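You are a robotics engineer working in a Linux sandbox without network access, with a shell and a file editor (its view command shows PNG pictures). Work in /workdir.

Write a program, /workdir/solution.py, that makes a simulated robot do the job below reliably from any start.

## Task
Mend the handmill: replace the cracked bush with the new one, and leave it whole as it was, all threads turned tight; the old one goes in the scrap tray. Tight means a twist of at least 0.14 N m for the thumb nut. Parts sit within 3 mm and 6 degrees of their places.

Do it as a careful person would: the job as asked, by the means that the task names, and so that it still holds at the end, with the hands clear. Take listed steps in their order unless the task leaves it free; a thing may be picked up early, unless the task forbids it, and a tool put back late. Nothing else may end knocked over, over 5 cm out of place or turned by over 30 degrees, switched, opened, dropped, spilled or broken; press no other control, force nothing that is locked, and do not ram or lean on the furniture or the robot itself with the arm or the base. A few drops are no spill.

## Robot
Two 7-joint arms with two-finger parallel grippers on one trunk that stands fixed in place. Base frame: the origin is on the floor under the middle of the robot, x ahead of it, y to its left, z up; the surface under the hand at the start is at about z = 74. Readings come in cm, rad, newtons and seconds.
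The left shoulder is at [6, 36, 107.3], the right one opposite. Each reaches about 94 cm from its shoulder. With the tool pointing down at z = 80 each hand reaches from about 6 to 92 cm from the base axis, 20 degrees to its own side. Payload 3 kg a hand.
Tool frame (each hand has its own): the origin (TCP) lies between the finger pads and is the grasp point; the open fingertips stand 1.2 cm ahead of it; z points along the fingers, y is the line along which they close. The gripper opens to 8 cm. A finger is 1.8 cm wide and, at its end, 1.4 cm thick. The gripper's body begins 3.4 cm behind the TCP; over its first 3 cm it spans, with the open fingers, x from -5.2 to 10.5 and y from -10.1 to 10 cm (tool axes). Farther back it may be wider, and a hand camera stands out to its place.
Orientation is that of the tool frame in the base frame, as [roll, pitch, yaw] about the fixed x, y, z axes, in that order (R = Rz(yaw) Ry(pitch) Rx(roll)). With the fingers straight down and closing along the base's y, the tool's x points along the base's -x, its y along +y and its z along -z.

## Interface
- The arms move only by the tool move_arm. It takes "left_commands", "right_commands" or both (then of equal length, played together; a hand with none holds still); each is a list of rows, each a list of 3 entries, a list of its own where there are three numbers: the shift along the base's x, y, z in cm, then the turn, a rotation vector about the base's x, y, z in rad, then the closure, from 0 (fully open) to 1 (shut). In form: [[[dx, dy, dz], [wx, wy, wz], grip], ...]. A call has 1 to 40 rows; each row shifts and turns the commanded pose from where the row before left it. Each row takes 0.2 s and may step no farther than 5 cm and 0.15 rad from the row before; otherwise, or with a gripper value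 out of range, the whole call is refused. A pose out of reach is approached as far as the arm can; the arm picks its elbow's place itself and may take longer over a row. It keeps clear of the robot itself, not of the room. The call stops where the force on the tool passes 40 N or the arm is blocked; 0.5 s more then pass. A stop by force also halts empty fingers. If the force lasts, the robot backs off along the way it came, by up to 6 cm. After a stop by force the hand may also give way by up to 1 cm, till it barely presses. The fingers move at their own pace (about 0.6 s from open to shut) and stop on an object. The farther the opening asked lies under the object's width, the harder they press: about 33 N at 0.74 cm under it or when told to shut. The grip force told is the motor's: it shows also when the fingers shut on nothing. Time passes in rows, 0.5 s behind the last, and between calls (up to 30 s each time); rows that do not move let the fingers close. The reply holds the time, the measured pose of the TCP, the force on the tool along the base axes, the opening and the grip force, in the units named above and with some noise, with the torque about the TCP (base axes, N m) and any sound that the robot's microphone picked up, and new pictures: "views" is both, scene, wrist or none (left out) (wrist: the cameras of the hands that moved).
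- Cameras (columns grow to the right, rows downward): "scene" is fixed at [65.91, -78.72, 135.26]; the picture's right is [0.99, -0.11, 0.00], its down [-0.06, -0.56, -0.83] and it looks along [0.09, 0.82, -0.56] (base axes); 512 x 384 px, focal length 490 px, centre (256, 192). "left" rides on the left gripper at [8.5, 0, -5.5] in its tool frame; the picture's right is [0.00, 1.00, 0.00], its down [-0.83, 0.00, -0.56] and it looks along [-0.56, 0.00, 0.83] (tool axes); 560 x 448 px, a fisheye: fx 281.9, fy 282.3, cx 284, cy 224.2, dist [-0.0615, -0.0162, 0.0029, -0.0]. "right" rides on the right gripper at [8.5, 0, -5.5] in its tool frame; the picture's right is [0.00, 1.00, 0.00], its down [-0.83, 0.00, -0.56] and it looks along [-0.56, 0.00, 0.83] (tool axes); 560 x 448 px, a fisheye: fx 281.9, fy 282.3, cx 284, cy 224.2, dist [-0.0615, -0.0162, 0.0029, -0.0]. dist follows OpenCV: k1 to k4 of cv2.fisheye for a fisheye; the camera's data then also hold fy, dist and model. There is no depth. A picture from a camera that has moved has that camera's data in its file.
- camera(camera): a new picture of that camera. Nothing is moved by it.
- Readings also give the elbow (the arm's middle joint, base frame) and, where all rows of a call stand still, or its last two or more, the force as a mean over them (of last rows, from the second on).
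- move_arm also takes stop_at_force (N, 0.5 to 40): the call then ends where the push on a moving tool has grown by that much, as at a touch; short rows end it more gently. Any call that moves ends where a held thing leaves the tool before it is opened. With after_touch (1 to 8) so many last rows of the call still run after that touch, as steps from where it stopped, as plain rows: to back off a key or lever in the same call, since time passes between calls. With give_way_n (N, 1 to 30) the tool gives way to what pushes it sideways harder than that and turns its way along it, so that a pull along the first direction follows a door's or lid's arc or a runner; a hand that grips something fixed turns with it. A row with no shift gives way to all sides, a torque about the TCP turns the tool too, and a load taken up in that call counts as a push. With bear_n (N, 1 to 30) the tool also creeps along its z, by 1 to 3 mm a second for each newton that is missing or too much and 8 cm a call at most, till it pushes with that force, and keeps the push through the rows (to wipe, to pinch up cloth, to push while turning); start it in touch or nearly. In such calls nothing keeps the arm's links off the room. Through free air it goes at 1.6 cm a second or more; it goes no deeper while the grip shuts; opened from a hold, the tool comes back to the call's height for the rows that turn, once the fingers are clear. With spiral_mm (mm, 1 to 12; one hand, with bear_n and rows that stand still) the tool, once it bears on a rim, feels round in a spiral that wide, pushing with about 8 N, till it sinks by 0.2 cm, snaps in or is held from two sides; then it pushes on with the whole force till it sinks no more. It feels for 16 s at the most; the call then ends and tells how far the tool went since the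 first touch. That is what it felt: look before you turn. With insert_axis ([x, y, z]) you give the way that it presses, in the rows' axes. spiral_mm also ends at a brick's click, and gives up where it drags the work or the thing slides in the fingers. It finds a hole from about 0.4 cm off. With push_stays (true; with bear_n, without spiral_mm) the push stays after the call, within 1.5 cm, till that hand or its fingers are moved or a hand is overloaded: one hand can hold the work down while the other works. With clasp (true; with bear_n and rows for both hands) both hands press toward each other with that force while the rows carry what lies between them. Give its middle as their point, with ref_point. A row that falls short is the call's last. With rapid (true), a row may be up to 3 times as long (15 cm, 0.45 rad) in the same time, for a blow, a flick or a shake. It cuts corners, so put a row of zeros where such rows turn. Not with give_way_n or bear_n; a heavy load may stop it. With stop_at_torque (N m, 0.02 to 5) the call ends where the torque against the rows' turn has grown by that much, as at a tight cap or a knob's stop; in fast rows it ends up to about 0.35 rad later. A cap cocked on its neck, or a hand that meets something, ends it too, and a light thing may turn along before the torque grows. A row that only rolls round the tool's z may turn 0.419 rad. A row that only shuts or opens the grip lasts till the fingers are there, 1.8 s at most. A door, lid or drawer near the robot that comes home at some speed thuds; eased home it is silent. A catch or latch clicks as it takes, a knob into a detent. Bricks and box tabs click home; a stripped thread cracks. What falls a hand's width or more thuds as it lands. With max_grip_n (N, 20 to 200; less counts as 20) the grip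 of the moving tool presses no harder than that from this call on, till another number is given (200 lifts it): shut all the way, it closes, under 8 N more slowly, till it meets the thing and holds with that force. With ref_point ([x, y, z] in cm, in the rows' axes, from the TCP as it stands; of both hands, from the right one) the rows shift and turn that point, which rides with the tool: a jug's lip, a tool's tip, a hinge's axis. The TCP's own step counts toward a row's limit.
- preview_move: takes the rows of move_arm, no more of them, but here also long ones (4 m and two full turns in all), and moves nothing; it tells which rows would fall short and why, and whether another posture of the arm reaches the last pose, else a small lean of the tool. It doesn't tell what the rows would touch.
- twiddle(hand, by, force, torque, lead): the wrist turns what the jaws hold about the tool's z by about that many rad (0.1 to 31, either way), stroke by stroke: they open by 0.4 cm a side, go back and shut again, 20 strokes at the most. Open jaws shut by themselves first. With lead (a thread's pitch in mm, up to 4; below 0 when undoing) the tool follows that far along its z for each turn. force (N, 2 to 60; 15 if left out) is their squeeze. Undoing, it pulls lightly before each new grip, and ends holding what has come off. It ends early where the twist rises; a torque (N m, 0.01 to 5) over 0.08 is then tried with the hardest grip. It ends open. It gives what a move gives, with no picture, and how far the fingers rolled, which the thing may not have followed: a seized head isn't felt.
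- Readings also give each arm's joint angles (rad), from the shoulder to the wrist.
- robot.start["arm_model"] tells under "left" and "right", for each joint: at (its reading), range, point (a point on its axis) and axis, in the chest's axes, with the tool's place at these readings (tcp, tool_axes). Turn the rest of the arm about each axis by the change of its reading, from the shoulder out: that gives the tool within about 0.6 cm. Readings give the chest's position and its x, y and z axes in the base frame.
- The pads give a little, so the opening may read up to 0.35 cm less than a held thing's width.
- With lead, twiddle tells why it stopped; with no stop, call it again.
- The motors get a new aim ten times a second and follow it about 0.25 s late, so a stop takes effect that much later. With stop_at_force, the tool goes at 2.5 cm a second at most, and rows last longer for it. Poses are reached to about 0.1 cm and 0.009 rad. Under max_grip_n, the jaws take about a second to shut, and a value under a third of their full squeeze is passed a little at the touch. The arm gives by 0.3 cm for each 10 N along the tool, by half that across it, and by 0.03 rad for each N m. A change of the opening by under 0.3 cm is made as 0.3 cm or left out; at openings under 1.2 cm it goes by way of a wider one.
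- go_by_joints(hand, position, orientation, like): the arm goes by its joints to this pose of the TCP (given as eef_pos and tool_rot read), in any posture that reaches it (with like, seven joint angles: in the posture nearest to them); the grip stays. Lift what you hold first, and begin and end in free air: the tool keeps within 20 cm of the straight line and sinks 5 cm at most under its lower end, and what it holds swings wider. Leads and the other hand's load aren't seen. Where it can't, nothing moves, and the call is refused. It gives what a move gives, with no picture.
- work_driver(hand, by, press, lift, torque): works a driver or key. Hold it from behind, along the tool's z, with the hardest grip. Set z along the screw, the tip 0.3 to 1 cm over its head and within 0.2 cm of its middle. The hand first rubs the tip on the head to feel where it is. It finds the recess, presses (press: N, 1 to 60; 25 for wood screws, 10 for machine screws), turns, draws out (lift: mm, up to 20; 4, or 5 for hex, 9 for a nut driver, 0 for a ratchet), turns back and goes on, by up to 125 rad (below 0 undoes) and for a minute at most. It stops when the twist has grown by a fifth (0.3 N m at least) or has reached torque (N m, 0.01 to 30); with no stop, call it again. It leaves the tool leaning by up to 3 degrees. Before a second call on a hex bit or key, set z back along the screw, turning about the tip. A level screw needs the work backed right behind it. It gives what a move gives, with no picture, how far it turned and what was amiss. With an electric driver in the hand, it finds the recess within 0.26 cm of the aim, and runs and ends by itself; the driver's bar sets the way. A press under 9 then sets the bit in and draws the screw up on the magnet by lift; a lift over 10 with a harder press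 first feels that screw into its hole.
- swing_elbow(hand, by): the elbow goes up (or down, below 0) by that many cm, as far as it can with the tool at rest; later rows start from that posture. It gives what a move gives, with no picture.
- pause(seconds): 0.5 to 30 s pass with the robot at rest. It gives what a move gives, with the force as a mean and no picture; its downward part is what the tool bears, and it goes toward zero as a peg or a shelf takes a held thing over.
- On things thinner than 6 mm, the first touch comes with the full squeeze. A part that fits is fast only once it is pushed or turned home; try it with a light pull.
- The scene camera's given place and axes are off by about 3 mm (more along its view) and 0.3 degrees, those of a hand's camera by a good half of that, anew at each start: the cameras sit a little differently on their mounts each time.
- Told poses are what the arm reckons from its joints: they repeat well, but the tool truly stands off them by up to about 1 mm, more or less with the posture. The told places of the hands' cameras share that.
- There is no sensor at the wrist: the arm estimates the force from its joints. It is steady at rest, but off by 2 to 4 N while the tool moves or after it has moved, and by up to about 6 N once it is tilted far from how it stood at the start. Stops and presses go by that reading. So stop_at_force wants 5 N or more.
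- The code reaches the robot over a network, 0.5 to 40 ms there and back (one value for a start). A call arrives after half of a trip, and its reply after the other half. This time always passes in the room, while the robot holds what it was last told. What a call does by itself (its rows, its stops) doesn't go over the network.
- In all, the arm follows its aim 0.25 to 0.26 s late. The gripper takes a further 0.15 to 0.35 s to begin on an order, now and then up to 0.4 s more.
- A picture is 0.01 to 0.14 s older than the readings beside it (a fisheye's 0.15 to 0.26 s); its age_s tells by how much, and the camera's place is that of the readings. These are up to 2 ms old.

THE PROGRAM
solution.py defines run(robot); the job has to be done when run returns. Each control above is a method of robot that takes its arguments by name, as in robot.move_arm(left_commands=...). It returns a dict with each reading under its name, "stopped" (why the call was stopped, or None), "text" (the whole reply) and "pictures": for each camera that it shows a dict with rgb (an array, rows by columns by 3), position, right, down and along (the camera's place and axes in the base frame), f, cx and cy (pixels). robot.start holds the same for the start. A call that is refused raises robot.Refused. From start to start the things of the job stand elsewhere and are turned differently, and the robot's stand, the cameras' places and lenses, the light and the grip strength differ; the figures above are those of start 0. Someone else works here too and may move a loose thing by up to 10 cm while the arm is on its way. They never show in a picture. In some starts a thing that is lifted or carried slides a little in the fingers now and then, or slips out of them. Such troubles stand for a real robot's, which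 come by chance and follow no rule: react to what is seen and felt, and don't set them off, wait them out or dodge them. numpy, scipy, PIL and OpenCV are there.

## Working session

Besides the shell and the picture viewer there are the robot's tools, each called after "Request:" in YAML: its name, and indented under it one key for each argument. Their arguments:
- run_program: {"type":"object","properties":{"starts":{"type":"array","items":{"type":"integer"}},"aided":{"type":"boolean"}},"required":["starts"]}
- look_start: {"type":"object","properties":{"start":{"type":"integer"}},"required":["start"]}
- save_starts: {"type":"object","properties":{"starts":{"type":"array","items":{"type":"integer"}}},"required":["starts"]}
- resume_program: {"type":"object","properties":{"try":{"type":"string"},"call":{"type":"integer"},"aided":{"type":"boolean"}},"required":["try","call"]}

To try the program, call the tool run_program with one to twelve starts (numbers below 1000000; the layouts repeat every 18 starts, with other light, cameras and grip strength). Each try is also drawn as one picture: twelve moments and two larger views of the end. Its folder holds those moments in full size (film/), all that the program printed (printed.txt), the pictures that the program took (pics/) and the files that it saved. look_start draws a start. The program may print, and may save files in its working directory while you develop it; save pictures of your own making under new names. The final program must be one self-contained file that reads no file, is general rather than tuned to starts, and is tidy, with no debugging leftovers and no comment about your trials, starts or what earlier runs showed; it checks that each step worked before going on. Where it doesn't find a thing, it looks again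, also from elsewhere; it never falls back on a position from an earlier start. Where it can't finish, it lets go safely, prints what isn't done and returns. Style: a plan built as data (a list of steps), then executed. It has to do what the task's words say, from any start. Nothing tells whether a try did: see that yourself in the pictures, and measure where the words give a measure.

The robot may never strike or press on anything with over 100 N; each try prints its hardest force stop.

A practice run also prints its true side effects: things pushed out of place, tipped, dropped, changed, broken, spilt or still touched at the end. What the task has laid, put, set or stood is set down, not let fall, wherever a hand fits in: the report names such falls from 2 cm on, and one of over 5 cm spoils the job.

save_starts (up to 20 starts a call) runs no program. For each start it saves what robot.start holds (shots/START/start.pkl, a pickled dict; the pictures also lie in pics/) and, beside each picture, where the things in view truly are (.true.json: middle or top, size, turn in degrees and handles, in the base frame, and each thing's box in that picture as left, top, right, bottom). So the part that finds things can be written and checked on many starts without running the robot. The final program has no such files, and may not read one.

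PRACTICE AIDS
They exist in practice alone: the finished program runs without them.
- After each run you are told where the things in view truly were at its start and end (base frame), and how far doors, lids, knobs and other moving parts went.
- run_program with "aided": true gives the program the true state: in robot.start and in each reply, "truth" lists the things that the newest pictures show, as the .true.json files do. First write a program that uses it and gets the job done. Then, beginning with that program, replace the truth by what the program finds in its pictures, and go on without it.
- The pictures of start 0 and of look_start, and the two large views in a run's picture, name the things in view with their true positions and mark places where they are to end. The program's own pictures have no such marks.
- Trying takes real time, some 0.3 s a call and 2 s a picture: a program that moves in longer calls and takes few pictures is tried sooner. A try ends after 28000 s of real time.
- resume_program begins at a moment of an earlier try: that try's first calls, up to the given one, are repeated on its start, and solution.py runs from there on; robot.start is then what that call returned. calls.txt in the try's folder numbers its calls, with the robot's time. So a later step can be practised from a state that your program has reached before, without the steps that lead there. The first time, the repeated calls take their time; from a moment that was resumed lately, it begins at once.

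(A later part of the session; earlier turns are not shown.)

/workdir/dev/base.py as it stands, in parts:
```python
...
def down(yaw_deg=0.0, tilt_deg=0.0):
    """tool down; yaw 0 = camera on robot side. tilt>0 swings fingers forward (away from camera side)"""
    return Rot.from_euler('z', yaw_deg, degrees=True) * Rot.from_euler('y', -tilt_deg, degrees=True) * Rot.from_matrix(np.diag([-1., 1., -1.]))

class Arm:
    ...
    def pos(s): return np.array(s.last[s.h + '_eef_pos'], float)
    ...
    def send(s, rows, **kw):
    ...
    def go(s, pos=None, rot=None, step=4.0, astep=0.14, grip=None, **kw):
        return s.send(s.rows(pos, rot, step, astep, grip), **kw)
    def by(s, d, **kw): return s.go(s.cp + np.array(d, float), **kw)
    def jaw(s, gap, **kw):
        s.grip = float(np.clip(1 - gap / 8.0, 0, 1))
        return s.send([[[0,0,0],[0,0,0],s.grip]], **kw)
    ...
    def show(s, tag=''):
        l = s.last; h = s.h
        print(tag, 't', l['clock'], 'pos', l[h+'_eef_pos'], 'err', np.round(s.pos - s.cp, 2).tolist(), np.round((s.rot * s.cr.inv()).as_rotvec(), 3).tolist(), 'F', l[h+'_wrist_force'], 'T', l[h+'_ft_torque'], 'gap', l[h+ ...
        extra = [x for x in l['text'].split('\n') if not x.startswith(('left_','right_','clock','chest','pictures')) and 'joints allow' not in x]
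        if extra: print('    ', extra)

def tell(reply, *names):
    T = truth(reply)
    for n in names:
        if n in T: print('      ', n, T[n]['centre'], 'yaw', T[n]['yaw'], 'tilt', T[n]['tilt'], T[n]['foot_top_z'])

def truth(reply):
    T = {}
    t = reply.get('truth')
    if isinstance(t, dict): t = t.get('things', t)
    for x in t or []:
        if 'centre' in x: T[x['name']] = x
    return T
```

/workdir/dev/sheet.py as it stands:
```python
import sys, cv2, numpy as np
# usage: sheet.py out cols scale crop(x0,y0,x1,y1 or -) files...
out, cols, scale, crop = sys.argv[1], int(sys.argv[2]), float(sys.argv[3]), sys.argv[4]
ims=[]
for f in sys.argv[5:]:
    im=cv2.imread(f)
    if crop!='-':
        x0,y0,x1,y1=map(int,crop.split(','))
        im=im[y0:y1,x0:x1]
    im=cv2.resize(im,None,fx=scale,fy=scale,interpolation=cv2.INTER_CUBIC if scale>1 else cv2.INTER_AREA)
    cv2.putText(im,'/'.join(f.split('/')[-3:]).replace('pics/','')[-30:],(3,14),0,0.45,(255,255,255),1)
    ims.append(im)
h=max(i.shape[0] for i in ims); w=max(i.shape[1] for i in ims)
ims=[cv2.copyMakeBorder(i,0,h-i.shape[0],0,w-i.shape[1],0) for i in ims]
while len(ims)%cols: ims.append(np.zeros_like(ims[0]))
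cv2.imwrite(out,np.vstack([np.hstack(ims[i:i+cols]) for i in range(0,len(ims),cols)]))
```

View /workdir/tmp/a.png

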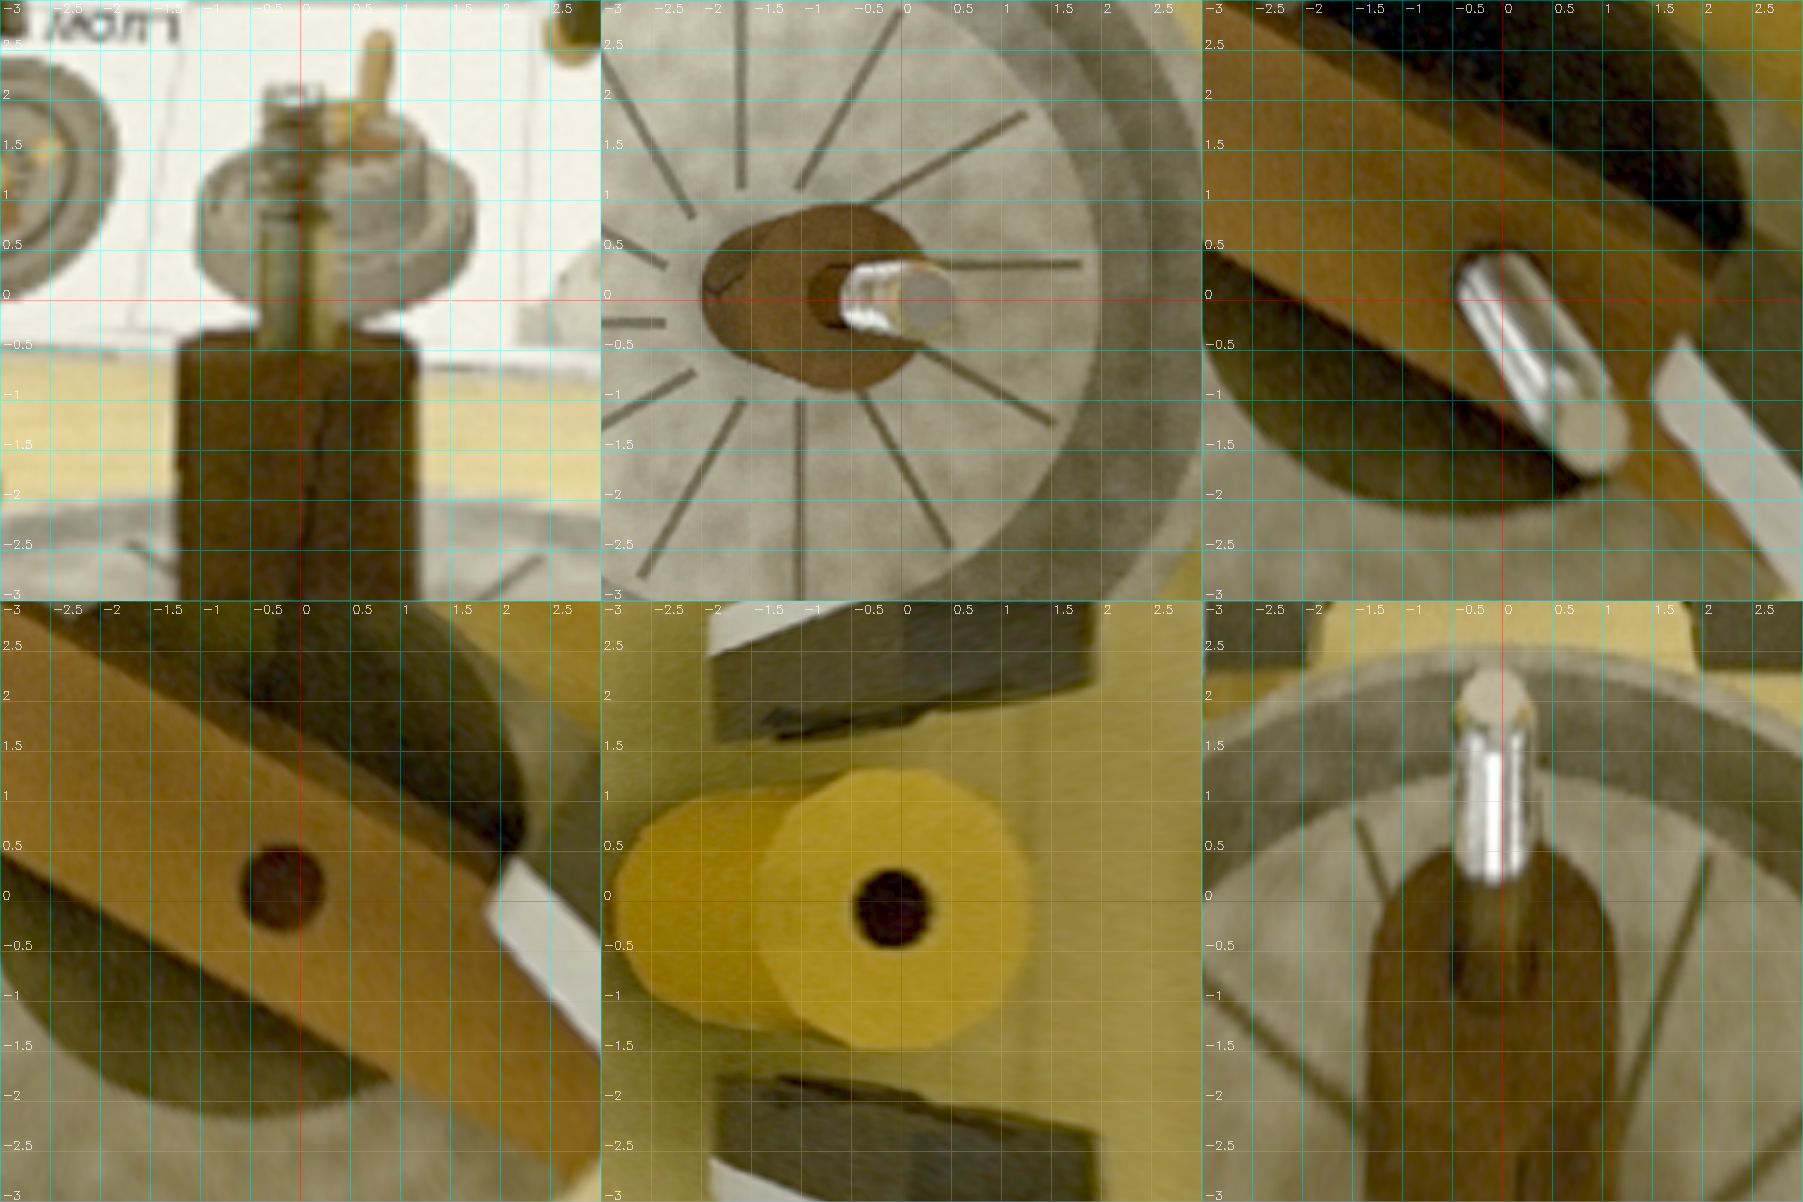

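```bash
cd /workdir && cat > dev/e5.py <<'EOF'
def U(d): return np.array([math.cos(math.radians(d)), math.sin(math.radians(d)), 0])
def run(robot):
    c = np.array([67.0, -11.8, 0]); ha = 60.0
    H = c + 4.2 * U(ha)
    a = Arm(robot, 'right')
    a.go([c[0], c[1], 82.4], down(0), grip=0.5, views='wrist'); a.show('at old')
    a.jaw(0); a.show('shut')
    a.by([0, 0, 1], step=0.5); a.show('lift')
    a.by([0, 0, 7], step=2, views='wrist'); a.show('lift'); tell(a.last, 'cracked bush')
    a.go([72.2, 6.5, 90], views='wrist')
    a.go([72.2, 6.5, 77.8], step=2); a.show('tray')
    a.jaw(4, views='wrist'); tell(a.last, 'cracked bush')
    a.by([0, 0, 14], views='wrist')
    a.go([80.4, -18.6, 92], views='wrist')
    a.go([80.4, -18.6, 83], views='wrist')
    a.go([80.4, -18.6, 77.4], views='wrist'); a.show('at new')
    a.jaw(0); a.show('shut')
    a.by([0, 0, 13], views='wrist'); tell(a.last, 'new bush')
    for off in [0.4, 0.3, 0.2, 0.1]:
        a.go([c[0] + off, c[1], 89.2], down(0), views='wrist'); a.show('over %g' % off); tell(a.last, 'new bush')
        a.go([c[0] + off, c[1], 87.6], step=0.25, stop_at_force=7, views='wrist'); a.show('in'); tell(a.last, 'new bush')
        if not a.last['stopped']: break
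        a.by([0, 0, 0.7])
    a.go([c[0], c[1], 82.0], step=0.5, stop_at_force=8, views='wrist'); a.show('seat'); tell(a.last, 'new bush')
    a.jaw(4, views='wrist'); tell(a.last, 'new bush')
    a.go([c[0], c[1], 94], down(0), views='wrist')
    # runner
    R = np.array([68.05, -39.5, 0]); RH = R + 4.2 * U(ha)
    a.go([RH[0], RH[1], 92], down(ha), views='wrist')
    a.go([RH[0], RH[1], 82.2], views='wrist'); a.jaw(0)
    a.by([0, 0, 2], step=0.5, views='wrist'); a.show('tangential'); tell(a.last, 'runner stone')
    a.last = robot.pause(seconds=3); a.by([0, 0, 0], views='wrist'); tell(a.last, 'runner stone')
    a.by([0, 0, -2], step=0.5, stop_at_force=15); a.show('down'); a.jaw(4, views='wrist'); tell(a.last, 'runner stone')
    RH = np.array(truth(a.last)['runner stone']['handles'][0]); y = truth(a.last)['runner stone']['yaw']
    a.by([0, 0, 6])
    a.go([RH[0], RH[1], 88.2], down(y - 90))
    a.go([RH[0], RH[1], 82.2]); a.jaw(0)
    a.go([RH[0], RH[1], 95], step=2)
    a.go([H[0], H[1], 95], down(ha - 90), step=3)
    for off in [0.4, 0.3, 0.2, 0.1]:
        a.go([H[0] + off, H[1], 90.4], down(ha - 90), step=2, views='wrist'); a.show('over %g' % off); tell(a.last, 'runner stone')
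        a.go([H[0] + off, H[1], 88.5], step=0.25, stop_at_force=6, views='wrist'); a.show('in'); tell(a.last, 'runner stone')
        if not a.last['stopped']: break
        a.by([0, 0, 0.7])
    a.go([H[0], H[1], 86.8], step=0.25, stop_at_force=10, views='wrist'); a.show('seat'); tell(a.last, 'runner stone')
    a.jaw(3.6, views='wrist'); tell(a.last, 'runner stone')
    a.by([0, 0, 7])
    a.go([58.1, -29.93, 94], down(0))
    a.go([58.1, -29.93, 76.2], grip=0.5); a.jaw(0)
    a.by([0, 0, 18])
    a.go([c[0], c[1], 94], down(ha + 30))
    for off in [0.3, 0.2, 0.1, 0]:
        a.go([c[0] + off, c[1], 88], down(ha + 30), views='wrist'); a.show('over %g' % off); tell(a.last, 'thumb nut')
        a.go([c[0] + off, c[1], 86.4], step=0.2, stop_at_force=6, views='wrist'); a.show('in'); tell(a.last, 'thumb nut')
        if a.pos[2] < 87.15: break
        a.by([0, 0, 0.7])
EOF
cat dev/base.py dev/e5.py > solution.py
```

```text
(no output)
```

Request:
resume_program:
  try: "006_start8"
  call: 118
  aided: true

```text
start 8: the program ran to its end; ended at 305 s after 71 calls; force stops 0; side effects: quern nut is still touched; picture: runs/007_start8/film.png
truly, at the start (base frame, cm): bed stone middle [67.0, -11.8, 79.6], turned -90.0 degrees; new bush middle [80.4, -18.6, 75.8], turned -111.0 degrees; runner stone middle [67.0, -11.8, 84.5], turned 60.0 degrees; thumb nut middle [67.0, -11.8, 84.9], turned -90.0 degrees; cracked bush middle [67.0, -11.8, 80.8], turned -90.0 degrees; scrap tray top [72.2, 6.5, 74.4], turned -114.0 degrees; scrap tray middle [72.2, 6.5, 75.1], turned -114.0 degrees
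truly, at the end (base frame, cm): bed stone middle [67.0, -11.8, 79.6], turned -90.0 degrees; new bush middle [66.9, -11.8, 80.8], turned -113.0 degrees; runner stone middle [67.1, -11.8, 84.5], turned 60.0 degrees; thumb nut middle [67.0, -11.8, 85.7], turned 76.0 degrees; scrap tray top [72.2, 6.5, 74.4], turned -114.0 degrees; scrap tray middle [72.2, 6.5, 75.1], turned -114.0 degrees
line, as far along as the tool got
     ["stopped in row 4 (right hand): the force on the tool changed by as much as was asked; the commanded pose now lies on the row's line, as far along as the tool got"]
       thumb nut [67.2, -11.8, 86.2] yaw 76.0 tilt 0 [85.2, 87.3]
over 0.2 t 297.0 pos [67.26, -11.82, 88.04] err [0.06, -0.02, 0.04] [-0.002, -0.002, -0.0] F [1.4, 1.3, -1.6] T [-0.05, 0.09, 0.01] gap 2.75 gf 36.6 
       thumb nut [67.2, -11.8, 86.9] yaw 76.0 tilt 1 [85.8, 87.9]
in t 298.6 pos [67.19, -11.85, 87.37] err [0.0, 0.0, 0.0] [0.0, 0.0, 0.0] F [1.4, 1.3, 1.4] T [0.01, 0.08, 0.2] gap 2.75 gf 36.4 stopped in row 5 (right hand): the force on the tool changed by as much as was asked; the commanded pose now lies on the row's line, as far along as the tool got
     ["stopped in row 5 (right hand): the force on the tool changed by as much as was asked; the commanded pose now lies on the row's line, as far along as the tool got"]
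       thumb nut [67.2, -11.8, 86.2] yaw 76.0 tilt 1 [85.1, 87.3]
over 0.1 t 300.0 pos [67.15, -11.74, 87.99] err [0.05, 0.06, -0.01] [-0.003, -0.002, 0.002] F [2.6, 0.3, 0.4] T [0.17, 0.17, 0.08] gap 2.75 gf 35.8 
       thumb nut [67.1, -11.7, 86.8] yaw 76.0 tilt 1 [85.7, 87.9]
in t 301.6 pos [67.17, -11.81, 87.36] err [0.0, 0.0, 0.0] [0.0, 0.0, 0.0] F [0.8, 0.8, 1.2] T [-0.06, 0.03, 0.12] gap 2.75 gf 35.9 stopped in row 6 (right hand): the force on the tool changed by as much as was asked; the commanded pose now lies on the row's line, as far along as the tool got
     ["stopped in row 6 (right hand): the force on the tool changed by as much as was asked; the commanded pose now lies on the row's line, as far along as the tool got"]
       thumb nut [67.2, -11.8, 86.2] yaw 76.0 tilt 1 [85.1, 87.3]
over 0 t 303.1 pos [67.02, -11.75, 88.0] err [0.02, 0.05, 0.0] [-0.0, 0.005, 0.002] F [0.9, -1.5, 1.6] T [0.31, -0.02, 0.05] gap 2.75 gf 35.7 
       thumb nut [67.0, -11.7, 86.8] yaw 76.0 tilt 0 [85.8, 87.9]
in t 305.0 pos [67.02, -11.86, 86.89] err [0.0, 0.0, 0.0] [0.0, 0.0, 0.0] F [1.0, 0.9, 3.0] T [-0.14, -0.01, 0.1] gap 2.75 gf 35.5 stopped in row 7 (right hand): the force on the tool changed by as much as was asked; the commanded pose now lies on the row's line, as far along as the tool got
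     ["stopped in row 7 (right hand): the force on the tool changed by as much as was asked; the commanded pose now lies on the row's line, as far along as the tool got"]
       thumb nut [67.0, -11.8, 85.7] yaw 76.0 tilt 0 [84.6, 86.8]
```

```bash
cd /workdir; d=$(ls -d runs/* | tail -1); cat $d/printed.txt | cut -c1-250; ls $d/pics/*.png | xargs -n1 basename | tr '\n' ' '; tail -1 $d/calls.txt
```

```text
at old t 208.2 pos [66.98, -11.84, 82.37] err [-0.02, -0.04, -0.03] [-0.002, 0.002, -0.004] F [-0.1, -0.4, 2.5] T [0.18, -0.03, 0.09] gap 3.97 gf 0.0 
shut t 209.3 pos [66.98, -11.85, 82.36] err [-0.02, -0.05, -0.04] [-0.002, 0.002, -0.004] F [0.0, -0.4, 2.5] T [0.2, 0.0, 0.07] gap 2.42 gf 36.4 
lift t 210.2 pos [66.99, -11.86, 83.32] err [-0.01, -0.06, -0.08] [-0.002, 0.002, -0.004] F [1.0, 1.1, 0.8] T [0.04, 0.14, -0.09] gap 2.42 gf 35.5 
lift t 211.6 pos [67.0, -11.86, 90.38] err [0.0, -0.06, -0.02] [-0.002, 0.002, -0.004] F [1.5, -0.9, 0.7] T [0.31, 0.12, 0.0] gap 2.46 gf 35.5 
       cracked bush [67.0, -11.8, 88.8] yaw -90.0 tilt 0 [87.0, 90.6]
tray t 216.5 pos [72.22, 6.48, 77.77] err [0.02, -0.02, -0.03] [-0.002, 0.0, -0.004] F [1.1, -1.2, 1.5] T [0.16, -0.03, 0.06] gap 2.42 gf 35.7 
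       cracked bush [72.2, 6.5, 76.2] yaw -90.0 tilt 0 [74.4, 78.0]
at new t 223.5 pos [80.44, -18.67, 77.48] err [0.04, -0.07, 0.08] [-0.002, 0.0, -0.004] F [2.2, -1.4, -0.5] T [0.39, 0.16, -0.02] gap 4.02 gf 0.0 
shut t 224.6 pos [80.42, -18.63, 77.38] err [0.02, -0.03, -0.02] [-0.002, 0.0, -0.004] F [1.8, -0.1, -1.2] T [0.25, 0.03, -0.04] gap 2.27 gf 35.5 
       new bush [80.3, -18.6, 88.7] yaw -113.0 tilt 0 [86.9, 90.5]
over 0.4 t 227.2 pos [67.34, -11.92, 89.12] err [-0.06, -0.12, -0.08] [-0.004, 0.0, -0.004] F [2.4, -0.3, 1.9] T [0.16, 0.28, -0.05] gap 2.27 gf 36.1 
       new bush [67.3, -11.9, 87.5] yaw -113.0 tilt 0 [85.7, 89.4]
in t 228.9 pos [67.37, -11.82, 88.56] err [0.0, 0.0, 0.0] [0.0, 0.0, 0.0] F [1.9, 0.0, 1.4] T [0.18, 0.09, 0.07] gap 2.27 gf 36.2 stopped in row 6 (right hand): the force on the tool changed by as much as was asked; the commanded pose now lies on the
     ["stopped in row 6 (right hand): the force on the tool changed by as much as was asked; the commanded pose now lies on the row's line, as far along as the tool got"]
       new bush [67.3, -11.8, 87.0] yaw -113.0 tilt 0 [85.2, 88.8]
over 0.3 t 230.4 pos [67.36, -11.85, 89.15] err [0.06, -0.05, -0.05] [-0.002, 0.0, -0.004] F [0.8, -0.1, 0.9] T [0.18, -0.01, -0.02] gap 2.27 gf 36.0 
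       new bush [67.3, -11.8, 87.6] yaw -113.0 tilt 0 [85.8, 89.4]
in t 232.1 pos [67.27, -11.82, 88.51] err [0.0, 0.0, 0.0] [0.0, 0.0, 0.0] F [1.0, -1.0, 0.7] T [0.33, 0.05, 0.02] gap 2.27 gf 36.1 stopped in row 6 (right hand): the force on the tool changed by as much as was asked; the commanded pose now lies on th
     ["stopped in row 6 (right hand): the force on the tool changed by as much as was asked; the commanded pose now lies on the row's line, as far along as the tool got"]
       new bush [67.2, -11.8, 86.9] yaw -113.0 tilt 1 [85.1, 88.8]
over 0.2 t 233.6 pos [67.26, -11.82, 89.25] err [0.06, -0.02, 0.05] [-0.002, -0.0, 0.006] F [0.7, -0.4, 1.2] T [0.25, -0.02, -0.08] gap 2.27 gf 36.4 
       new bush [67.2, -11.8, 87.7] yaw -112.0 tilt 1 [85.9, 89.5]
in t 235.3 pos [67.26, -11.79, 88.51] err [0.0, 0.0, 0.0] [0.0, 0.0, 0.0] F [0.6, -0.6, 0.4] T [0.14, 0.02, -0.11] gap 2.27 gf 36.4 stopped in row 6 (right hand): the force on the tool changed by as much as was asked; the commanded pose now lies on t
     ["stopped in row 6 (right hand): the force on the tool changed by as much as was asked; the commanded pose now lies on the row's line, as far along as the tool got"]
       new bush [67.2, -11.8, 86.9] yaw -112.0 tilt 1 [85.1, 88.8]
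over 0.1 t 236.8 pos [67.12, -11.84, 89.2] err [0.02, -0.04, 0.0] [0.004, -0.004, 0.001] F [2.2, 2.0, 0.2] T [0.04, 0.15, -0.01] gap 2.27 gf 36.2 
       new bush [67.1, -11.8, 87.7] yaw -113.0 tilt 0 [85.8, 89.5]
in t 238.7 pos [67.05, -11.83, 87.61] err [-0.05, -0.03, 0.01] [0.004, -0.002, 0.001] F [1.2, -0.2, 0.9] T [0.2, 0.09, 0.16] gap 2.27 gf 36.1 
       new bush [67.0, -11.8, 86.1] yaw -113.0 tilt 0 [84.2, 87.9]
seat t 241.9 pos [67.01, -11.82, 82.38] err [0.0, 0.0, 0.0] [0.0, 0.0, 0.0] F [0.1, 1.5, 2.2] T [-0.04, -0.06, 0.23] gap 2.27 gf 36.3 stopped in row 12 (right hand): the force on the tool changed by as much as was asked; the commanded pose now lies o
     ["stopped in row 12 (right hand): the force on the tool changed by as much as was asked; the commanded pose now lies on the row's line, as far along as the tool got"]
       new bush [67.0, -11.8, 80.8] yaw -113.0 tilt 0 [79.0, 82.6]
       new bush [66.9, -11.8, 80.8] yaw -113.0 tilt 0 [79.0, 82.6]
tangential t 249.9 pos [70.1, -35.91, 84.07] err [-0.05, -0.05, -0.13] [0.008, -0.0, -0.004] F [1.8, 1.4, -8.0] T [0.28, -0.06, 0.05] gap 2.06 gf 36.2 
       runner stone [68.0, -39.6, 81.2] yaw 61.0 tilt 1 [75.8, 86.7]
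       runner stone [68.0, -39.5, 81.3] yaw 61.0 tilt 0 [75.8, 86.7]
down t 255.5 pos [70.11, -35.8, 82.24] err [-0.04, 0.06, 0.04] [-0.004, 0.003, -0.006] F [0.0, 2.0, -2.8] T [0.06, 0.06, 0.02] gap 2.06 gf 35.7 
       runner stone [68.1, -39.5, 79.4] yaw 60.0 tilt 0 [74.0, 84.8]
over 0.4 t 268.2 pos [69.52, -8.16, 90.31] err [0.02, 0.0, -0.09] [-0.002, -0.005, 0.0] F [0.4, -0.3, -5.6] T [0.32, -0.24, 0.11] gap 2.06 gf 35.7 
       runner stone [67.5, -11.8, 87.6] yaw 60.0 tilt 0 [82.2, 93.0]
in t 269.9 pos [69.54, -8.08, 89.78] err [0.0, 0.0, 0.0] [0.0, 0.0, 0.0] F [-0.7, 1.0, -4.2] T [0.3, -0.34, 0.05] gap 2.06 gf 36.3 stopped in row 6 (right hand): the force on the tool changed by as much as was asked; the commanded pose now lies on th
     ["stopped in row 6 (right hand): the force on the tool changed by as much as was asked; the commanded pose now lies on the row's line, as far along as the tool got"]
       runner stone [67.5, -11.8, 87.1] yaw 60.0 tilt 0 [81.6, 92.5]
over 0.3 t 271.3 pos [69.35, -8.29, 90.37] err [-0.05, -0.13, -0.03] [0.007, 0.002, -0.0] F [1.4, 1.5, -6.5] T [0.16, -0.02, 0.06] gap 2.06 gf 36.1 
       runner stone [67.3, -11.9, 87.6] yaw 60.0 tilt 1 [82.1, 93.1]
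in t 272.9 pos [69.4, -8.18, 89.78] err [0.0, 0.0, 0.0] [0.0, 0.0, 0.0] F [0.9, 0.2, -5.5] T [0.36, -0.07, -0.12] gap 2.06 gf 36.1 stopped in row 5 (right hand): the force on the tool changed by as much as was asked; the commanded pose now lies on th
     ["stopped in row 5 (right hand): the force on the tool changed by as much as was asked; the commanded pose now lies on the row's line, as far along as the tool got"]
       runner stone [67.3, -11.8, 87.1] yaw 60.0 tilt 0 [81.6, 92.5]
over 0.2 t 274.3 pos [69.26, -8.17, 90.4] err [-0.04, -0.01, 0.0] [0.003, 0.003, 0.0] F [2.3, 0.3, -6.0] T [0.29, 0.02, 0.18] gap 2.06 gf 36.1 
       runner stone [67.2, -11.8, 87.6] yaw 60.0 tilt 0 [82.2, 93.1]
in t 275.9 pos [69.29, -8.2, 89.79] err [0.0, 0.0, 0.0] [0.0, 0.0, 0.0] F [2.3, 1.1, -4.1] T [0.18, -0.01, 0.06] gap 2.06 gf 35.8 stopped in row 5 (right hand): the force on the tool changed by as much as was asked; the commanded pose now lies on the
     ["stopped in row 5 (right hand): the force on the tool changed by as much as was asked; the commanded pose now lies on the row's line, as far along as the tool got"]
       runner stone [67.2, -11.8, 87.1] yaw 60.0 tilt 0 [81.6, 92.5]
over 0.1 t 277.6 pos [69.2, -8.14, 90.36] err [0.0, 0.02, -0.04] [0.001, -0.001, 0.0] F [0.5, 0.2, -5.8] T [0.38, -0.18, -0.04] gap 2.06 gf 36.4 
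       runner stone [67.2, -11.8, 87.6] yaw 60.0 tilt 0 [82.1, 93.1]
in t 279.7 pos [69.14, -8.2, 88.49] err [-0.06, -0.04, -0.01] [0.001, -0.006, -0.004] F [0.7, -2.0, -4.0] T [0.53, -0.04, 0.06] gap 2.06 gf 36.1 
       runner stone [67.1, -11.8, 85.7] yaw 60.0 tilt 1 [80.3, 91.2]
seat t 281.6 pos [69.14, -8.11, 87.18] err [0.04, 0.05, 0.38] [-0.009, -0.001, -0.004] F [0.2, 0.0, 3.3] T [0.07, 0.17, -0.01] gap 2.06 gf 36.0 
       runner stone [67.1, -11.8, 84.5] yaw 60.0 tilt 0 [79.0, 89.9]
       runner stone [67.1, -11.8, 84.5] yaw 60.0 tilt 0 [79.0, 89.9]
over 0.3 t 294.2 pos [67.29, -11.79, 87.95] err [-0.01, 0.01, -0.05] [0.009, 0.004, -0.009] F [0.2, 0.7, -0.8] T [0.07, -0.02, 0.04] gap 2.75 gf 36.1 
       thumb nut [67.3, -11.7, 86.8] yaw 76.0 tilt 0 [85.7, 87.9]
in t 295.6 pos [67.21, -11.81, 87.39] err [0.0, 0.0, 0.0] [0.0, 0.0, 0.0] F [0.2, 1.8, 1.4] T [0.01, -0.01, 0.1] gap 2.75 gf 36.3 stopped in row 4 (right hand): the force on the tool changed by as much as was asked; the commanded pose now lies on the
     ["stopped in row 4 (right hand): the force on the tool changed by as much as was asked; the commanded pose now lies on the row's line, as far along as the tool got"]
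       thumb nut [67.2, -11.8, 86.2] yaw 76.0 tilt 0 [85.2, 87.3]
over 0.2 t 297.0 pos [67.26, -11.82, 88.04] err [0.06, -0.02, 0.04] [-0.002, -0.002, -0.0] F [1.4, 1.3, -1.6] T [-0.05, 0.09, 0.01] gap 2.75 gf 36.6 
       thumb nut [67.2, -11.8, 86.9] yaw 76.0 tilt 1 [85.8, 87.9]
in t 298.6 pos [67.19, -11.85, 87.37] err [0.0, 0.0, 0.0] [0.0, 0.0, 0.0] F [1.4, 1.3, 1.4] T [0.01, 0.08, 0.2] gap 2.75 gf 36.4 stopped in row 5 (right hand): the force on the tool changed by as much as was asked; the commanded pose now lies on the 
     ["stopped in row 5 (right hand): the force on the tool changed by as much as was asked; the commanded pose now lies on the row's line, as far along as the tool got"]
       thumb nut [67.2, -11.8, 86.2] yaw 76.0 tilt 1 [85.1, 87.3]
over 0.1 t 300.0 pos [67.15, -11.74, 87.99] err [0.05, 0.06, -0.01] [-0.003, -0.002, 0.002] F [2.6, 0.3, 0.4] T [0.17, 0.17, 0.08] gap 2.75 gf 35.8 
       thumb nut [67.1, -11.7, 86.8] yaw 76.0 tilt 1 [85.7, 87.9]
in t 301.6 pos [67.17, -11.81, 87.36] err [0.0, 0.0, 0.0] [0.0, 0.0, 0.0] F [0.8, 0.8, 1.2] T [-0.06, 0.03, 0.12] gap 2.75 gf 35.9 stopped in row 6 (right hand): the force on the tool changed by as much as was asked; the commanded pose now lies on th
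     ["stopped in row 6 (right hand): the force on the tool changed by as much as was asked; the commanded pose now lies on the row's line, as far along as the tool got"]
       thumb nut [67.2, -11.8, 86.2] yaw 76.0 tilt 1 [85.1, 87.3]
over 0 t 303.1 pos [67.02, -11.75, 88.0] err [0.02, 0.05, 0.0] [-0.0, 0.005, 0.002] F [0.9, -1.5, 1.6] T [0.31, -0.02, 0.05] gap 2.75 gf 35.7 
       thumb nut [67.0, -11.7, 86.8] yaw 76.0 tilt 0 [85.8, 87.9]
in t 305.0 pos [67.02, -11.86, 86.89] err [0.0, 0.0, 0.0] [0.0, 0.0, 0.0] F [1.0, 0.9, 3.0] T [-0.14, -0.01, 0.1] gap 2.75 gf 35.5 stopped in row 7 (right hand): the force on the tool changed by as much as was asked; the commanded pose now lies on th
     ["stopped in row 7 (right hand): the force on the tool changed by as much as was asked; the commanded pose now lies on the row's line, as far along as the tool got"]
       thumb nut [67.0, -11.8, 85.7] yaw 76.0 tilt 0 [84.6, 86.8]
150_right.png 151_right.png 154_right.png 155_right.png 158_right.png 159_right.png 160_right.png 161_right.png 162_right.png 164_right.png 166_right.png 167_right.png 169_right.png 170_right.png 172_right.png 173_right.png 175_right.png 176_right.png 178_right.png 179_right.png 180_right.png 181_right.png 182_right.png 184_right.png 187_right.png 189_right.png 197_right.png 198_right.png 200_right.png 201_right.png 203_right.png 204_right.png 206_right.png 207_right.png 208_right.png 210_right.png 217_right.png 218_right.png 220_right.png 222_right.png 224_right.png 225_right.png 227_right.png 228_right.png 189 305.0 s move_arm
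```

```bash
cd /workdir && sed -i "s/l\['stopped'\] or '')/(l['stopped'] or '')[:90])/; s/and 'joints allow' not in x\]/and 'joints allow' not in x and x != l['stopped']]/" dev/base.py && cat > dev/e6.py <<'EOF'
def run(robot):
    c = np.array([67.0, -11.8, 0]); ha = 60.0
    a = Arm(robot, 'right')
    Z = [0, 0, 0]
    op = 1 - 3.5 / 8; cl = 1 - 2.3 / 8
    a.go([c[0], c[1], a.cp[2] - 0.1], down(ha + 30)); a.show('press')
    def stroke(first=False, dz=-0.125 / 6, n=3):
        rows = [] if first else [[Z, Z, op]] + [[Z, [0, 0, math.radians(20)], op]] * 3 + [[Z, Z, cl]]
        return rows + [[[0, 0, dz / n], [0, 0, -math.radians(60 / n)], cl]] * n
    a.send(stroke(True), views='wrist'); a.show('s0'); tell(a.last, 'thumb nut')
    for k in range(2):
        a.send(stroke(), views='wrist'); a.show('s'); tell(a.last, 'thumb nut')
    a.by([0, 0, 0.4], stop_at_force=6, views='wrist'); a.show('pull'); tell(a.last, 'thumb nut')
    a.go([c[0], c[1], 86.8])
    for k in range(6):
        a.send(stroke() * 5, views='wrist'); a.show('s5'); tell(a.last, 'thumb nut')
    for k in range(8):
        a.send([[Z, Z, op]]); a.go([c[0], c[1], a.cp[2] - 0.02], down(ha + 30), astep=0.4); a.jaw(0); a.show('grip')
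        a.send([[Z, [0, 0, -math.radians(6)], 1.0]] * 10, stop_at_torque=0.25, views='wrist'); a.show('t%d' % k); tell(a.last, 'thumb nut', 'bed stone', 'runner stone')
        if a.last['stopped']: break
    print(a.last['text'])
EOF
cat dev/base.py dev/e6.py > solution.py
```

```text
(no output)
```

Request:
resume_program:
  try: "007_start8"
  call: 189
  aided: true

```text
start 8: the program ran to its end; ended at 416 s after 24 calls; force stops 0; side effects: quern bed is still touched; picture: runs/008_start8/film.png
truly, at the start (base frame, cm): bed stone middle [67.0, -11.8, 79.6], turned -90.0 degrees; new bush middle [80.4, -18.6, 75.8], turned -111.0 degrees; runner stone middle [67.0, -11.8, 84.5], turned 60.0 degrees; thumb nut middle [67.0, -11.8, 84.9], turned -90.0 degrees; cracked bush middle [67.0, -11.8, 80.8], turned -90.0 degrees; scrap tray top [72.2, 6.5, 74.4], turned -114.0 degrees; scrap tray middle [72.2, 6.5, 75.1], turned -114.0 degrees
truly, at the end (base frame, cm): bed stone middle [66.9, -11.8, 79.6], turned -90.0 degrees; new bush middle [66.9, -11.8, 80.8], turned -112.0 degrees; runner stone middle [67.0, -11.8, 84.5], turned 44.0 degrees; thumb nut middle [58.1, -29.9, 75.0], turned -14.0 degrees; cracked bush middle [72.2, 6.5, 76.2], turned -51.0 degrees; scrap tray top [72.2, 6.5, 74.4], turned -114.0 degrees; scrap tray middle [72.2, 6.5, 75.1], turned -114.0 degrees
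    thumb nut [58.1, -29.9, 75.0] yaw -14.0 tilt 0 [74.0, 76.1]
grip t 401.1 pos [67.02, -11.79, 85.83] err [0.02, 0.01, -0.33] [0.005, 0.0, 0.003] F [2.6, 1.3, 0.6] T [-0.02, 0.01, 0.14] gap 0.74 gf 35.9 
t0 t 403.6 pos [67.01, -11.84, 85.83] err [0.01, -0.04, -0.33] [0.005, -0.005, -0.0] F [4.8, -2.5, 0.1] T [0.17, 0.13, 0.12] gap 0.74 gf 35.2 
       thumb nut [58.1, -29.9, 75.0] yaw -14.0 tilt 0 [74.0, 76.1]
       bed stone [67.0, -11.8, 79.6] yaw -90.0 tilt 0 [74.0, 85.2]
       runner stone [67.0, -11.8, 84.5] yaw 44.0 tilt 0 [79.1, 89.9]
grip t 407.8 pos [66.99, -11.82, 85.74] err [-0.01, -0.02, -0.4] [0.009, -0.0, -0.001] F [3.2, 1.1, -0.5] T [-0.04, 0.08, -0.03] gap 0.74 gf 35.7 
t1 t 411.5 pos [66.98, -11.85, 85.74] err [-0.02, -0.05, -0.4] [0.004, -0.004, 0.002] F [1.5, -0.7, 0.4] T [0.14, 0.07, 0.07] gap 0.74 gf 35.7 
       thumb nut [58.1, -29.9, 75.0] yaw -14.0 tilt 0 [74.0, 76.1]
       bed stone [67.0, -11.8, 79.6] yaw -90.0 tilt 0 [74.0, 85.2]
       runner stone [67.0, -11.8, 84.5] yaw 44.0 tilt 0 [79.1, 89.9]
grip t 414.9 pos [66.97, -11.82, 85.7] err [-0.03, -0.02, -0.42] [0.009, 0.001, -0.002] F [2.2, -0.9, -0.1] T [0.2, 0.16, -0.09] gap 0.74 gf 35.9 
t2 t 416.0 pos [66.97, -11.8, 85.67] err [0.0, 0.0, 0.0] [0.0, 0.0, 0.0] F [0.6, 0.7, 2.6] T [0.05, 0.13, 0.08] gap 0.74 gf 35.7 stopped in row 3 (right hand): the torque grew by the amount asked; the commanded pose is 
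       thumb nut [58.1, -29.9, 75.0] yaw -14.0 tilt 0 [74.0, 76.1]
       bed stone [66.9, -11.8, 79.6] yaw -90.0 tilt 0 [74.0, 85.2]
       runner stone [67.0, -11.8, 84.5] yaw 44.0 tilt 0 [79.1, 89.9]
clock: 416.0
left_eef_pos: [45.0, 34.97, 107.97]
left_tool_rot: [-3.141, 0.0, -3.14]
left_wrist_force: [2.0, -1.7, 0.2]
left_ft_torque: [0.16, 0.06, 0.03]
left_finger_gap: 8.0
left_finger_force: 0.1
left_joint angles: [0.169, -0.497, -0.133, 2.541, -0.072, 1.094, 0.087]
left_elbow: [-1.61, 38.4, 139.01]
right_eef_pos: [66.97, -11.8, 85.67]
right_tool_rot: [-3.141, 0.01, -1.749]
right_wrist_force: [0.6, 0.7, 2.6]
right_ft_torque: [0.05, 0.13, 0.08]
right_finger_gap: 0.74
right_finger_force: 35.7
right_joint angles: [0.136, 0.613, 0.262, 1.796, -0.206, 0.756, -0.892]
right_elbow: [30.22, -30.48, 128.59]
right joints allow a turn about the tool's z of: [3.665, -3.142]
chest position: [0.0, 0.01, 107.3]
chest axes: [[1.0, 0.0, 0.0], [0.0, 1.0, 0.0], [0.0, 0.0, 1.0]]
stopped in row 3 (right hand): the torque grew by the amount asked; the commanded pose is now the measured one
```

```bash
cd /workdir; d=$(ls -d runs/* | tail -1); cat $d/printed.txt | cut -c1-250; tail -1 $d/calls.txt; P=runs/007_start8/pics;  python3 dev/sheet.py tmp/a.png 4 0.85 - $P/{151,154,155,158,159,160,161,162,164,166,178,181}_right.png
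```

```text
press t 305.2 pos [67.0, -11.72, 86.45] err [0.0, 0.08, 0.08] [0.005, 0.004, 0.004] F [3.5, 0.9, 5.4] T [-0.09, -0.01, 0.11] gap 0.0 gf 28.0 
s0 t 306.3 pos [66.98, -11.8, 86.31] err [-0.02, 0.0, -0.04] [0.012, -0.004, -0.003] F [0.7, 0.2, 1.2] T [0.09, -0.02, 0.0] gap 2.3 gf 0.0 
       thumb nut [58.1, -29.9, 75.0] yaw -14.0 tilt 0 [74.0, 76.1]
s t 309.5 pos [66.96, -11.78, 86.27] err [-0.04, 0.02, -0.06] [0.005, -0.002, 0.0] F [1.4, 0.2, -0.9] T [0.16, -0.02, 0.14] gap 2.3 gf 0.0 
       thumb nut [58.1, -29.9, 75.0] yaw -14.0 tilt 0 [74.0, 76.1]
s t 312.7 pos [66.97, -11.77, 86.22] err [-0.03, 0.03, -0.09] [0.01, -0.005, -0.005] F [0.6, 0.2, 2.1] T [0.13, -0.08, 0.02] gap 2.3 gf 0.1 
       thumb nut [58.1, -29.9, 75.0] yaw -14.0 tilt 0 [74.0, 76.1]
pull t 313.4 pos [66.97, -11.77, 86.66] err [-0.03, 0.03, -0.05] [0.009, -0.005, 0.004] F [0.4, 0.3, 0.7] T [0.09, 0.0, 0.04] gap 2.3 gf 0.0 
       thumb nut [58.1, -29.9, 75.0] yaw -14.0 tilt 0 [74.0, 76.1]
s5 t 328.2 pos [66.92, -11.79, 86.52] err [-0.08, 0.01, -0.18] [0.009, -0.005, -0.004] F [2.1, -0.1, 1.1] T [0.21, 0.14, 0.11] gap 2.3 gf 0.1 
       thumb nut [58.1, -29.9, 75.0] yaw -14.0 tilt 0 [74.0, 76.1]
s5 t 342.7 pos [66.97, -11.75, 86.42] err [-0.03, 0.05, -0.17] [0.009, -0.003, -0.001] F [0.7, 0.1, 0.5] T [0.16, 0.05, 0.12] gap 2.3 gf 0.0 
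       thumb nut [58.1, -29.9, 75.0] yaw -14.0 tilt 0 [74.0, 76.1]
s5 t 355.8 pos [67.02, -11.8, 86.29] err [0.02, 0.0, -0.2] [0.012, -0.005, -0.005] F [1.2, 1.4, 1.1] T [-0.06, 0.01, -0.03] gap 2.3 gf 0.1 
       thumb nut [58.1, -29.9, 75.0] yaw -14.0 tilt 0 [74.0, 76.1]
s5 t 370.1 pos [66.99, -11.79, 86.12] err [-0.01, 0.01, -0.26] [0.011, -0.002, -0.004] F [1.7, -0.4, 0.4] T [0.19, 0.09, 0.1] gap 2.3 gf 0.0 
       thumb nut [58.1, -29.9, 75.0] yaw -14.0 tilt 0 [74.0, 76.1]
s5 t 384.2 pos [67.0, -11.81, 86.03] err [0.0, -0.01, -0.25] [0.008, -0.003, -0.003] F [0.5, 0.2, 0.5] T [0.08, 0.08, 0.09] gap 2.3 gf 0.1 
       thumb nut [58.1, -29.9, 75.0] yaw -14.0 tilt 0 [74.0, 76.1]
s5 t 397.8 pos [66.97, -11.76, 85.84] err [-0.03, 0.04, -0.34] [0.008, -0.007, -0.002] F [0.3, 1.6, 1.2] T [-0.02, -0.02, -0.06] gap 2.3 gf 0.1 
       thumb nut [58.1, -29.9, 75.0] yaw -14.0 tilt 0 [74.0, 76.1]
grip t 401.1 pos [67.02, -11.79, 85.83] err [0.02, 0.01, -0.33] [0.005, 0.0, 0.003] F [2.6, 1.3, 0.6] T [-0.02, 0.01, 0.14] gap 0.74 gf 35.9 
t0 t 403.6 pos [67.01, -11.84, 85.83] err [0.01, -0.04, -0.33] [0.005, -0.005, -0.0] F [4.8, -2.5, 0.1] T [0.17, 0.13, 0.12] gap 0.74 gf 35.2 
       thumb nut [58.1, -29.9, 75.0] yaw -14.0 tilt 0 [74.0, 76.1]
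       bed stone [67.0, -11.8, 79.6] yaw -90.0 tilt 0 [74.0, 85.2]
       runner stone [67.0, -11.8, 84.5] yaw 44.0 tilt 0 [79.1, 89.9]
grip t 407.8 pos [66.99, -11.82, 85.74] err [-0.01, -0.02, -0.4] [0.009, -0.0, -0.001] F [3.2, 1.1, -0.5] T [-0.04, 0.08, -0.03] gap 0.74 gf 35.7 
t1 t 411.5 pos [66.98, -11.85, 85.74] err [-0.02, -0.05, -0.4] [0.004, -0.004, 0.002] F [1.5, -0.7, 0.4] T [0.14, 0.07, 0.07] gap 0.74 gf 35.7 
       thumb nut [58.1, -29.9, 75.0] yaw -14.0 tilt 0 [74.0, 76.1]
       bed stone [67.0, -11.8, 79.6] yaw -90.0 tilt 0 [74.0, 85.2]
       runner stone [67.0, -11.8, 84.5] yaw 44.0 tilt 0 [79.1, 89.9]
grip t 414.9 pos [66.97, -11.82, 85.7] err [-0.03, -0.02, -0.42] [0.009, 0.001, -0.002] F [2.2, -0.9, -0.1] T [0.2, 0.16, -0.09] gap 0.74 gf 35.9 
t2 t 416.0 pos [66.97, -11.8, 85.67] err [0.0, 0.0, 0.0] [0.0, 0.0, 0.0] F [0.6, 0.7, 2.6] T [0.05, 0.13, 0.08] gap 0.74 gf 35.7 stopped in row 3 (right hand): the torque grew by the amount asked; the commanded pose is 
       thumb nut [58.1, -29.9, 75.0] yaw -14.0 tilt 0 [74.0, 76.1]
       bed stone [66.9, -11.8, 79.6] yaw -90.0 tilt 0 [74.0, 85.2]
       runner stone [67.0, -11.8, 84.5] yaw 44.0 tilt 0 [79.1, 89.9]
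clock: 416.0
left_eef_pos: [45.0, 34.97, 107.97]
left_tool_rot: [-3.141, 0.0, -3.14]
left_wrist_force: [2.0, -1.7, 0.2]
left_ft_torque: [0.16, 0.06, 0.03]
left_finger_gap: 8.0
left_finger_force: 0.1
left_joint angles: [0.169, -0.497, -0.133, 2.541, -0.072, 1.094, 0.087]
left_elbow: [-1.61, 38.4, 139.01]
right_eef_pos: [66.97, -11.8, 85.67]
right_tool_rot: [-3.141, 0.01, -1.749]
right_wrist_force: [0.6, 0.7, 2.6]
right_ft_torque: [0.05, 0.13, 0.08]
right_finger_gap: 0.74
right_finger_force: 35.7
right_joint angles: [0.136, 0.613, 0.262, 1.796, -0.206, 0.756, -0.892]
right_elbow: [30.22, -30.48, 128.59]
right joints allow a turn about the tool's z of: [3.665, -3.142]
chest position: [0.0, 0.01, 107.3]
chest axes: [[1.0, 0.0, 0.0], [0.0, 1.0, 0.0], [0.0, 0.0, 1.0]]
stopped in row 3 (right hand): the torque grew by the amount asked; the commanded pose is now the measured one
213 416.0 s move_arm
```

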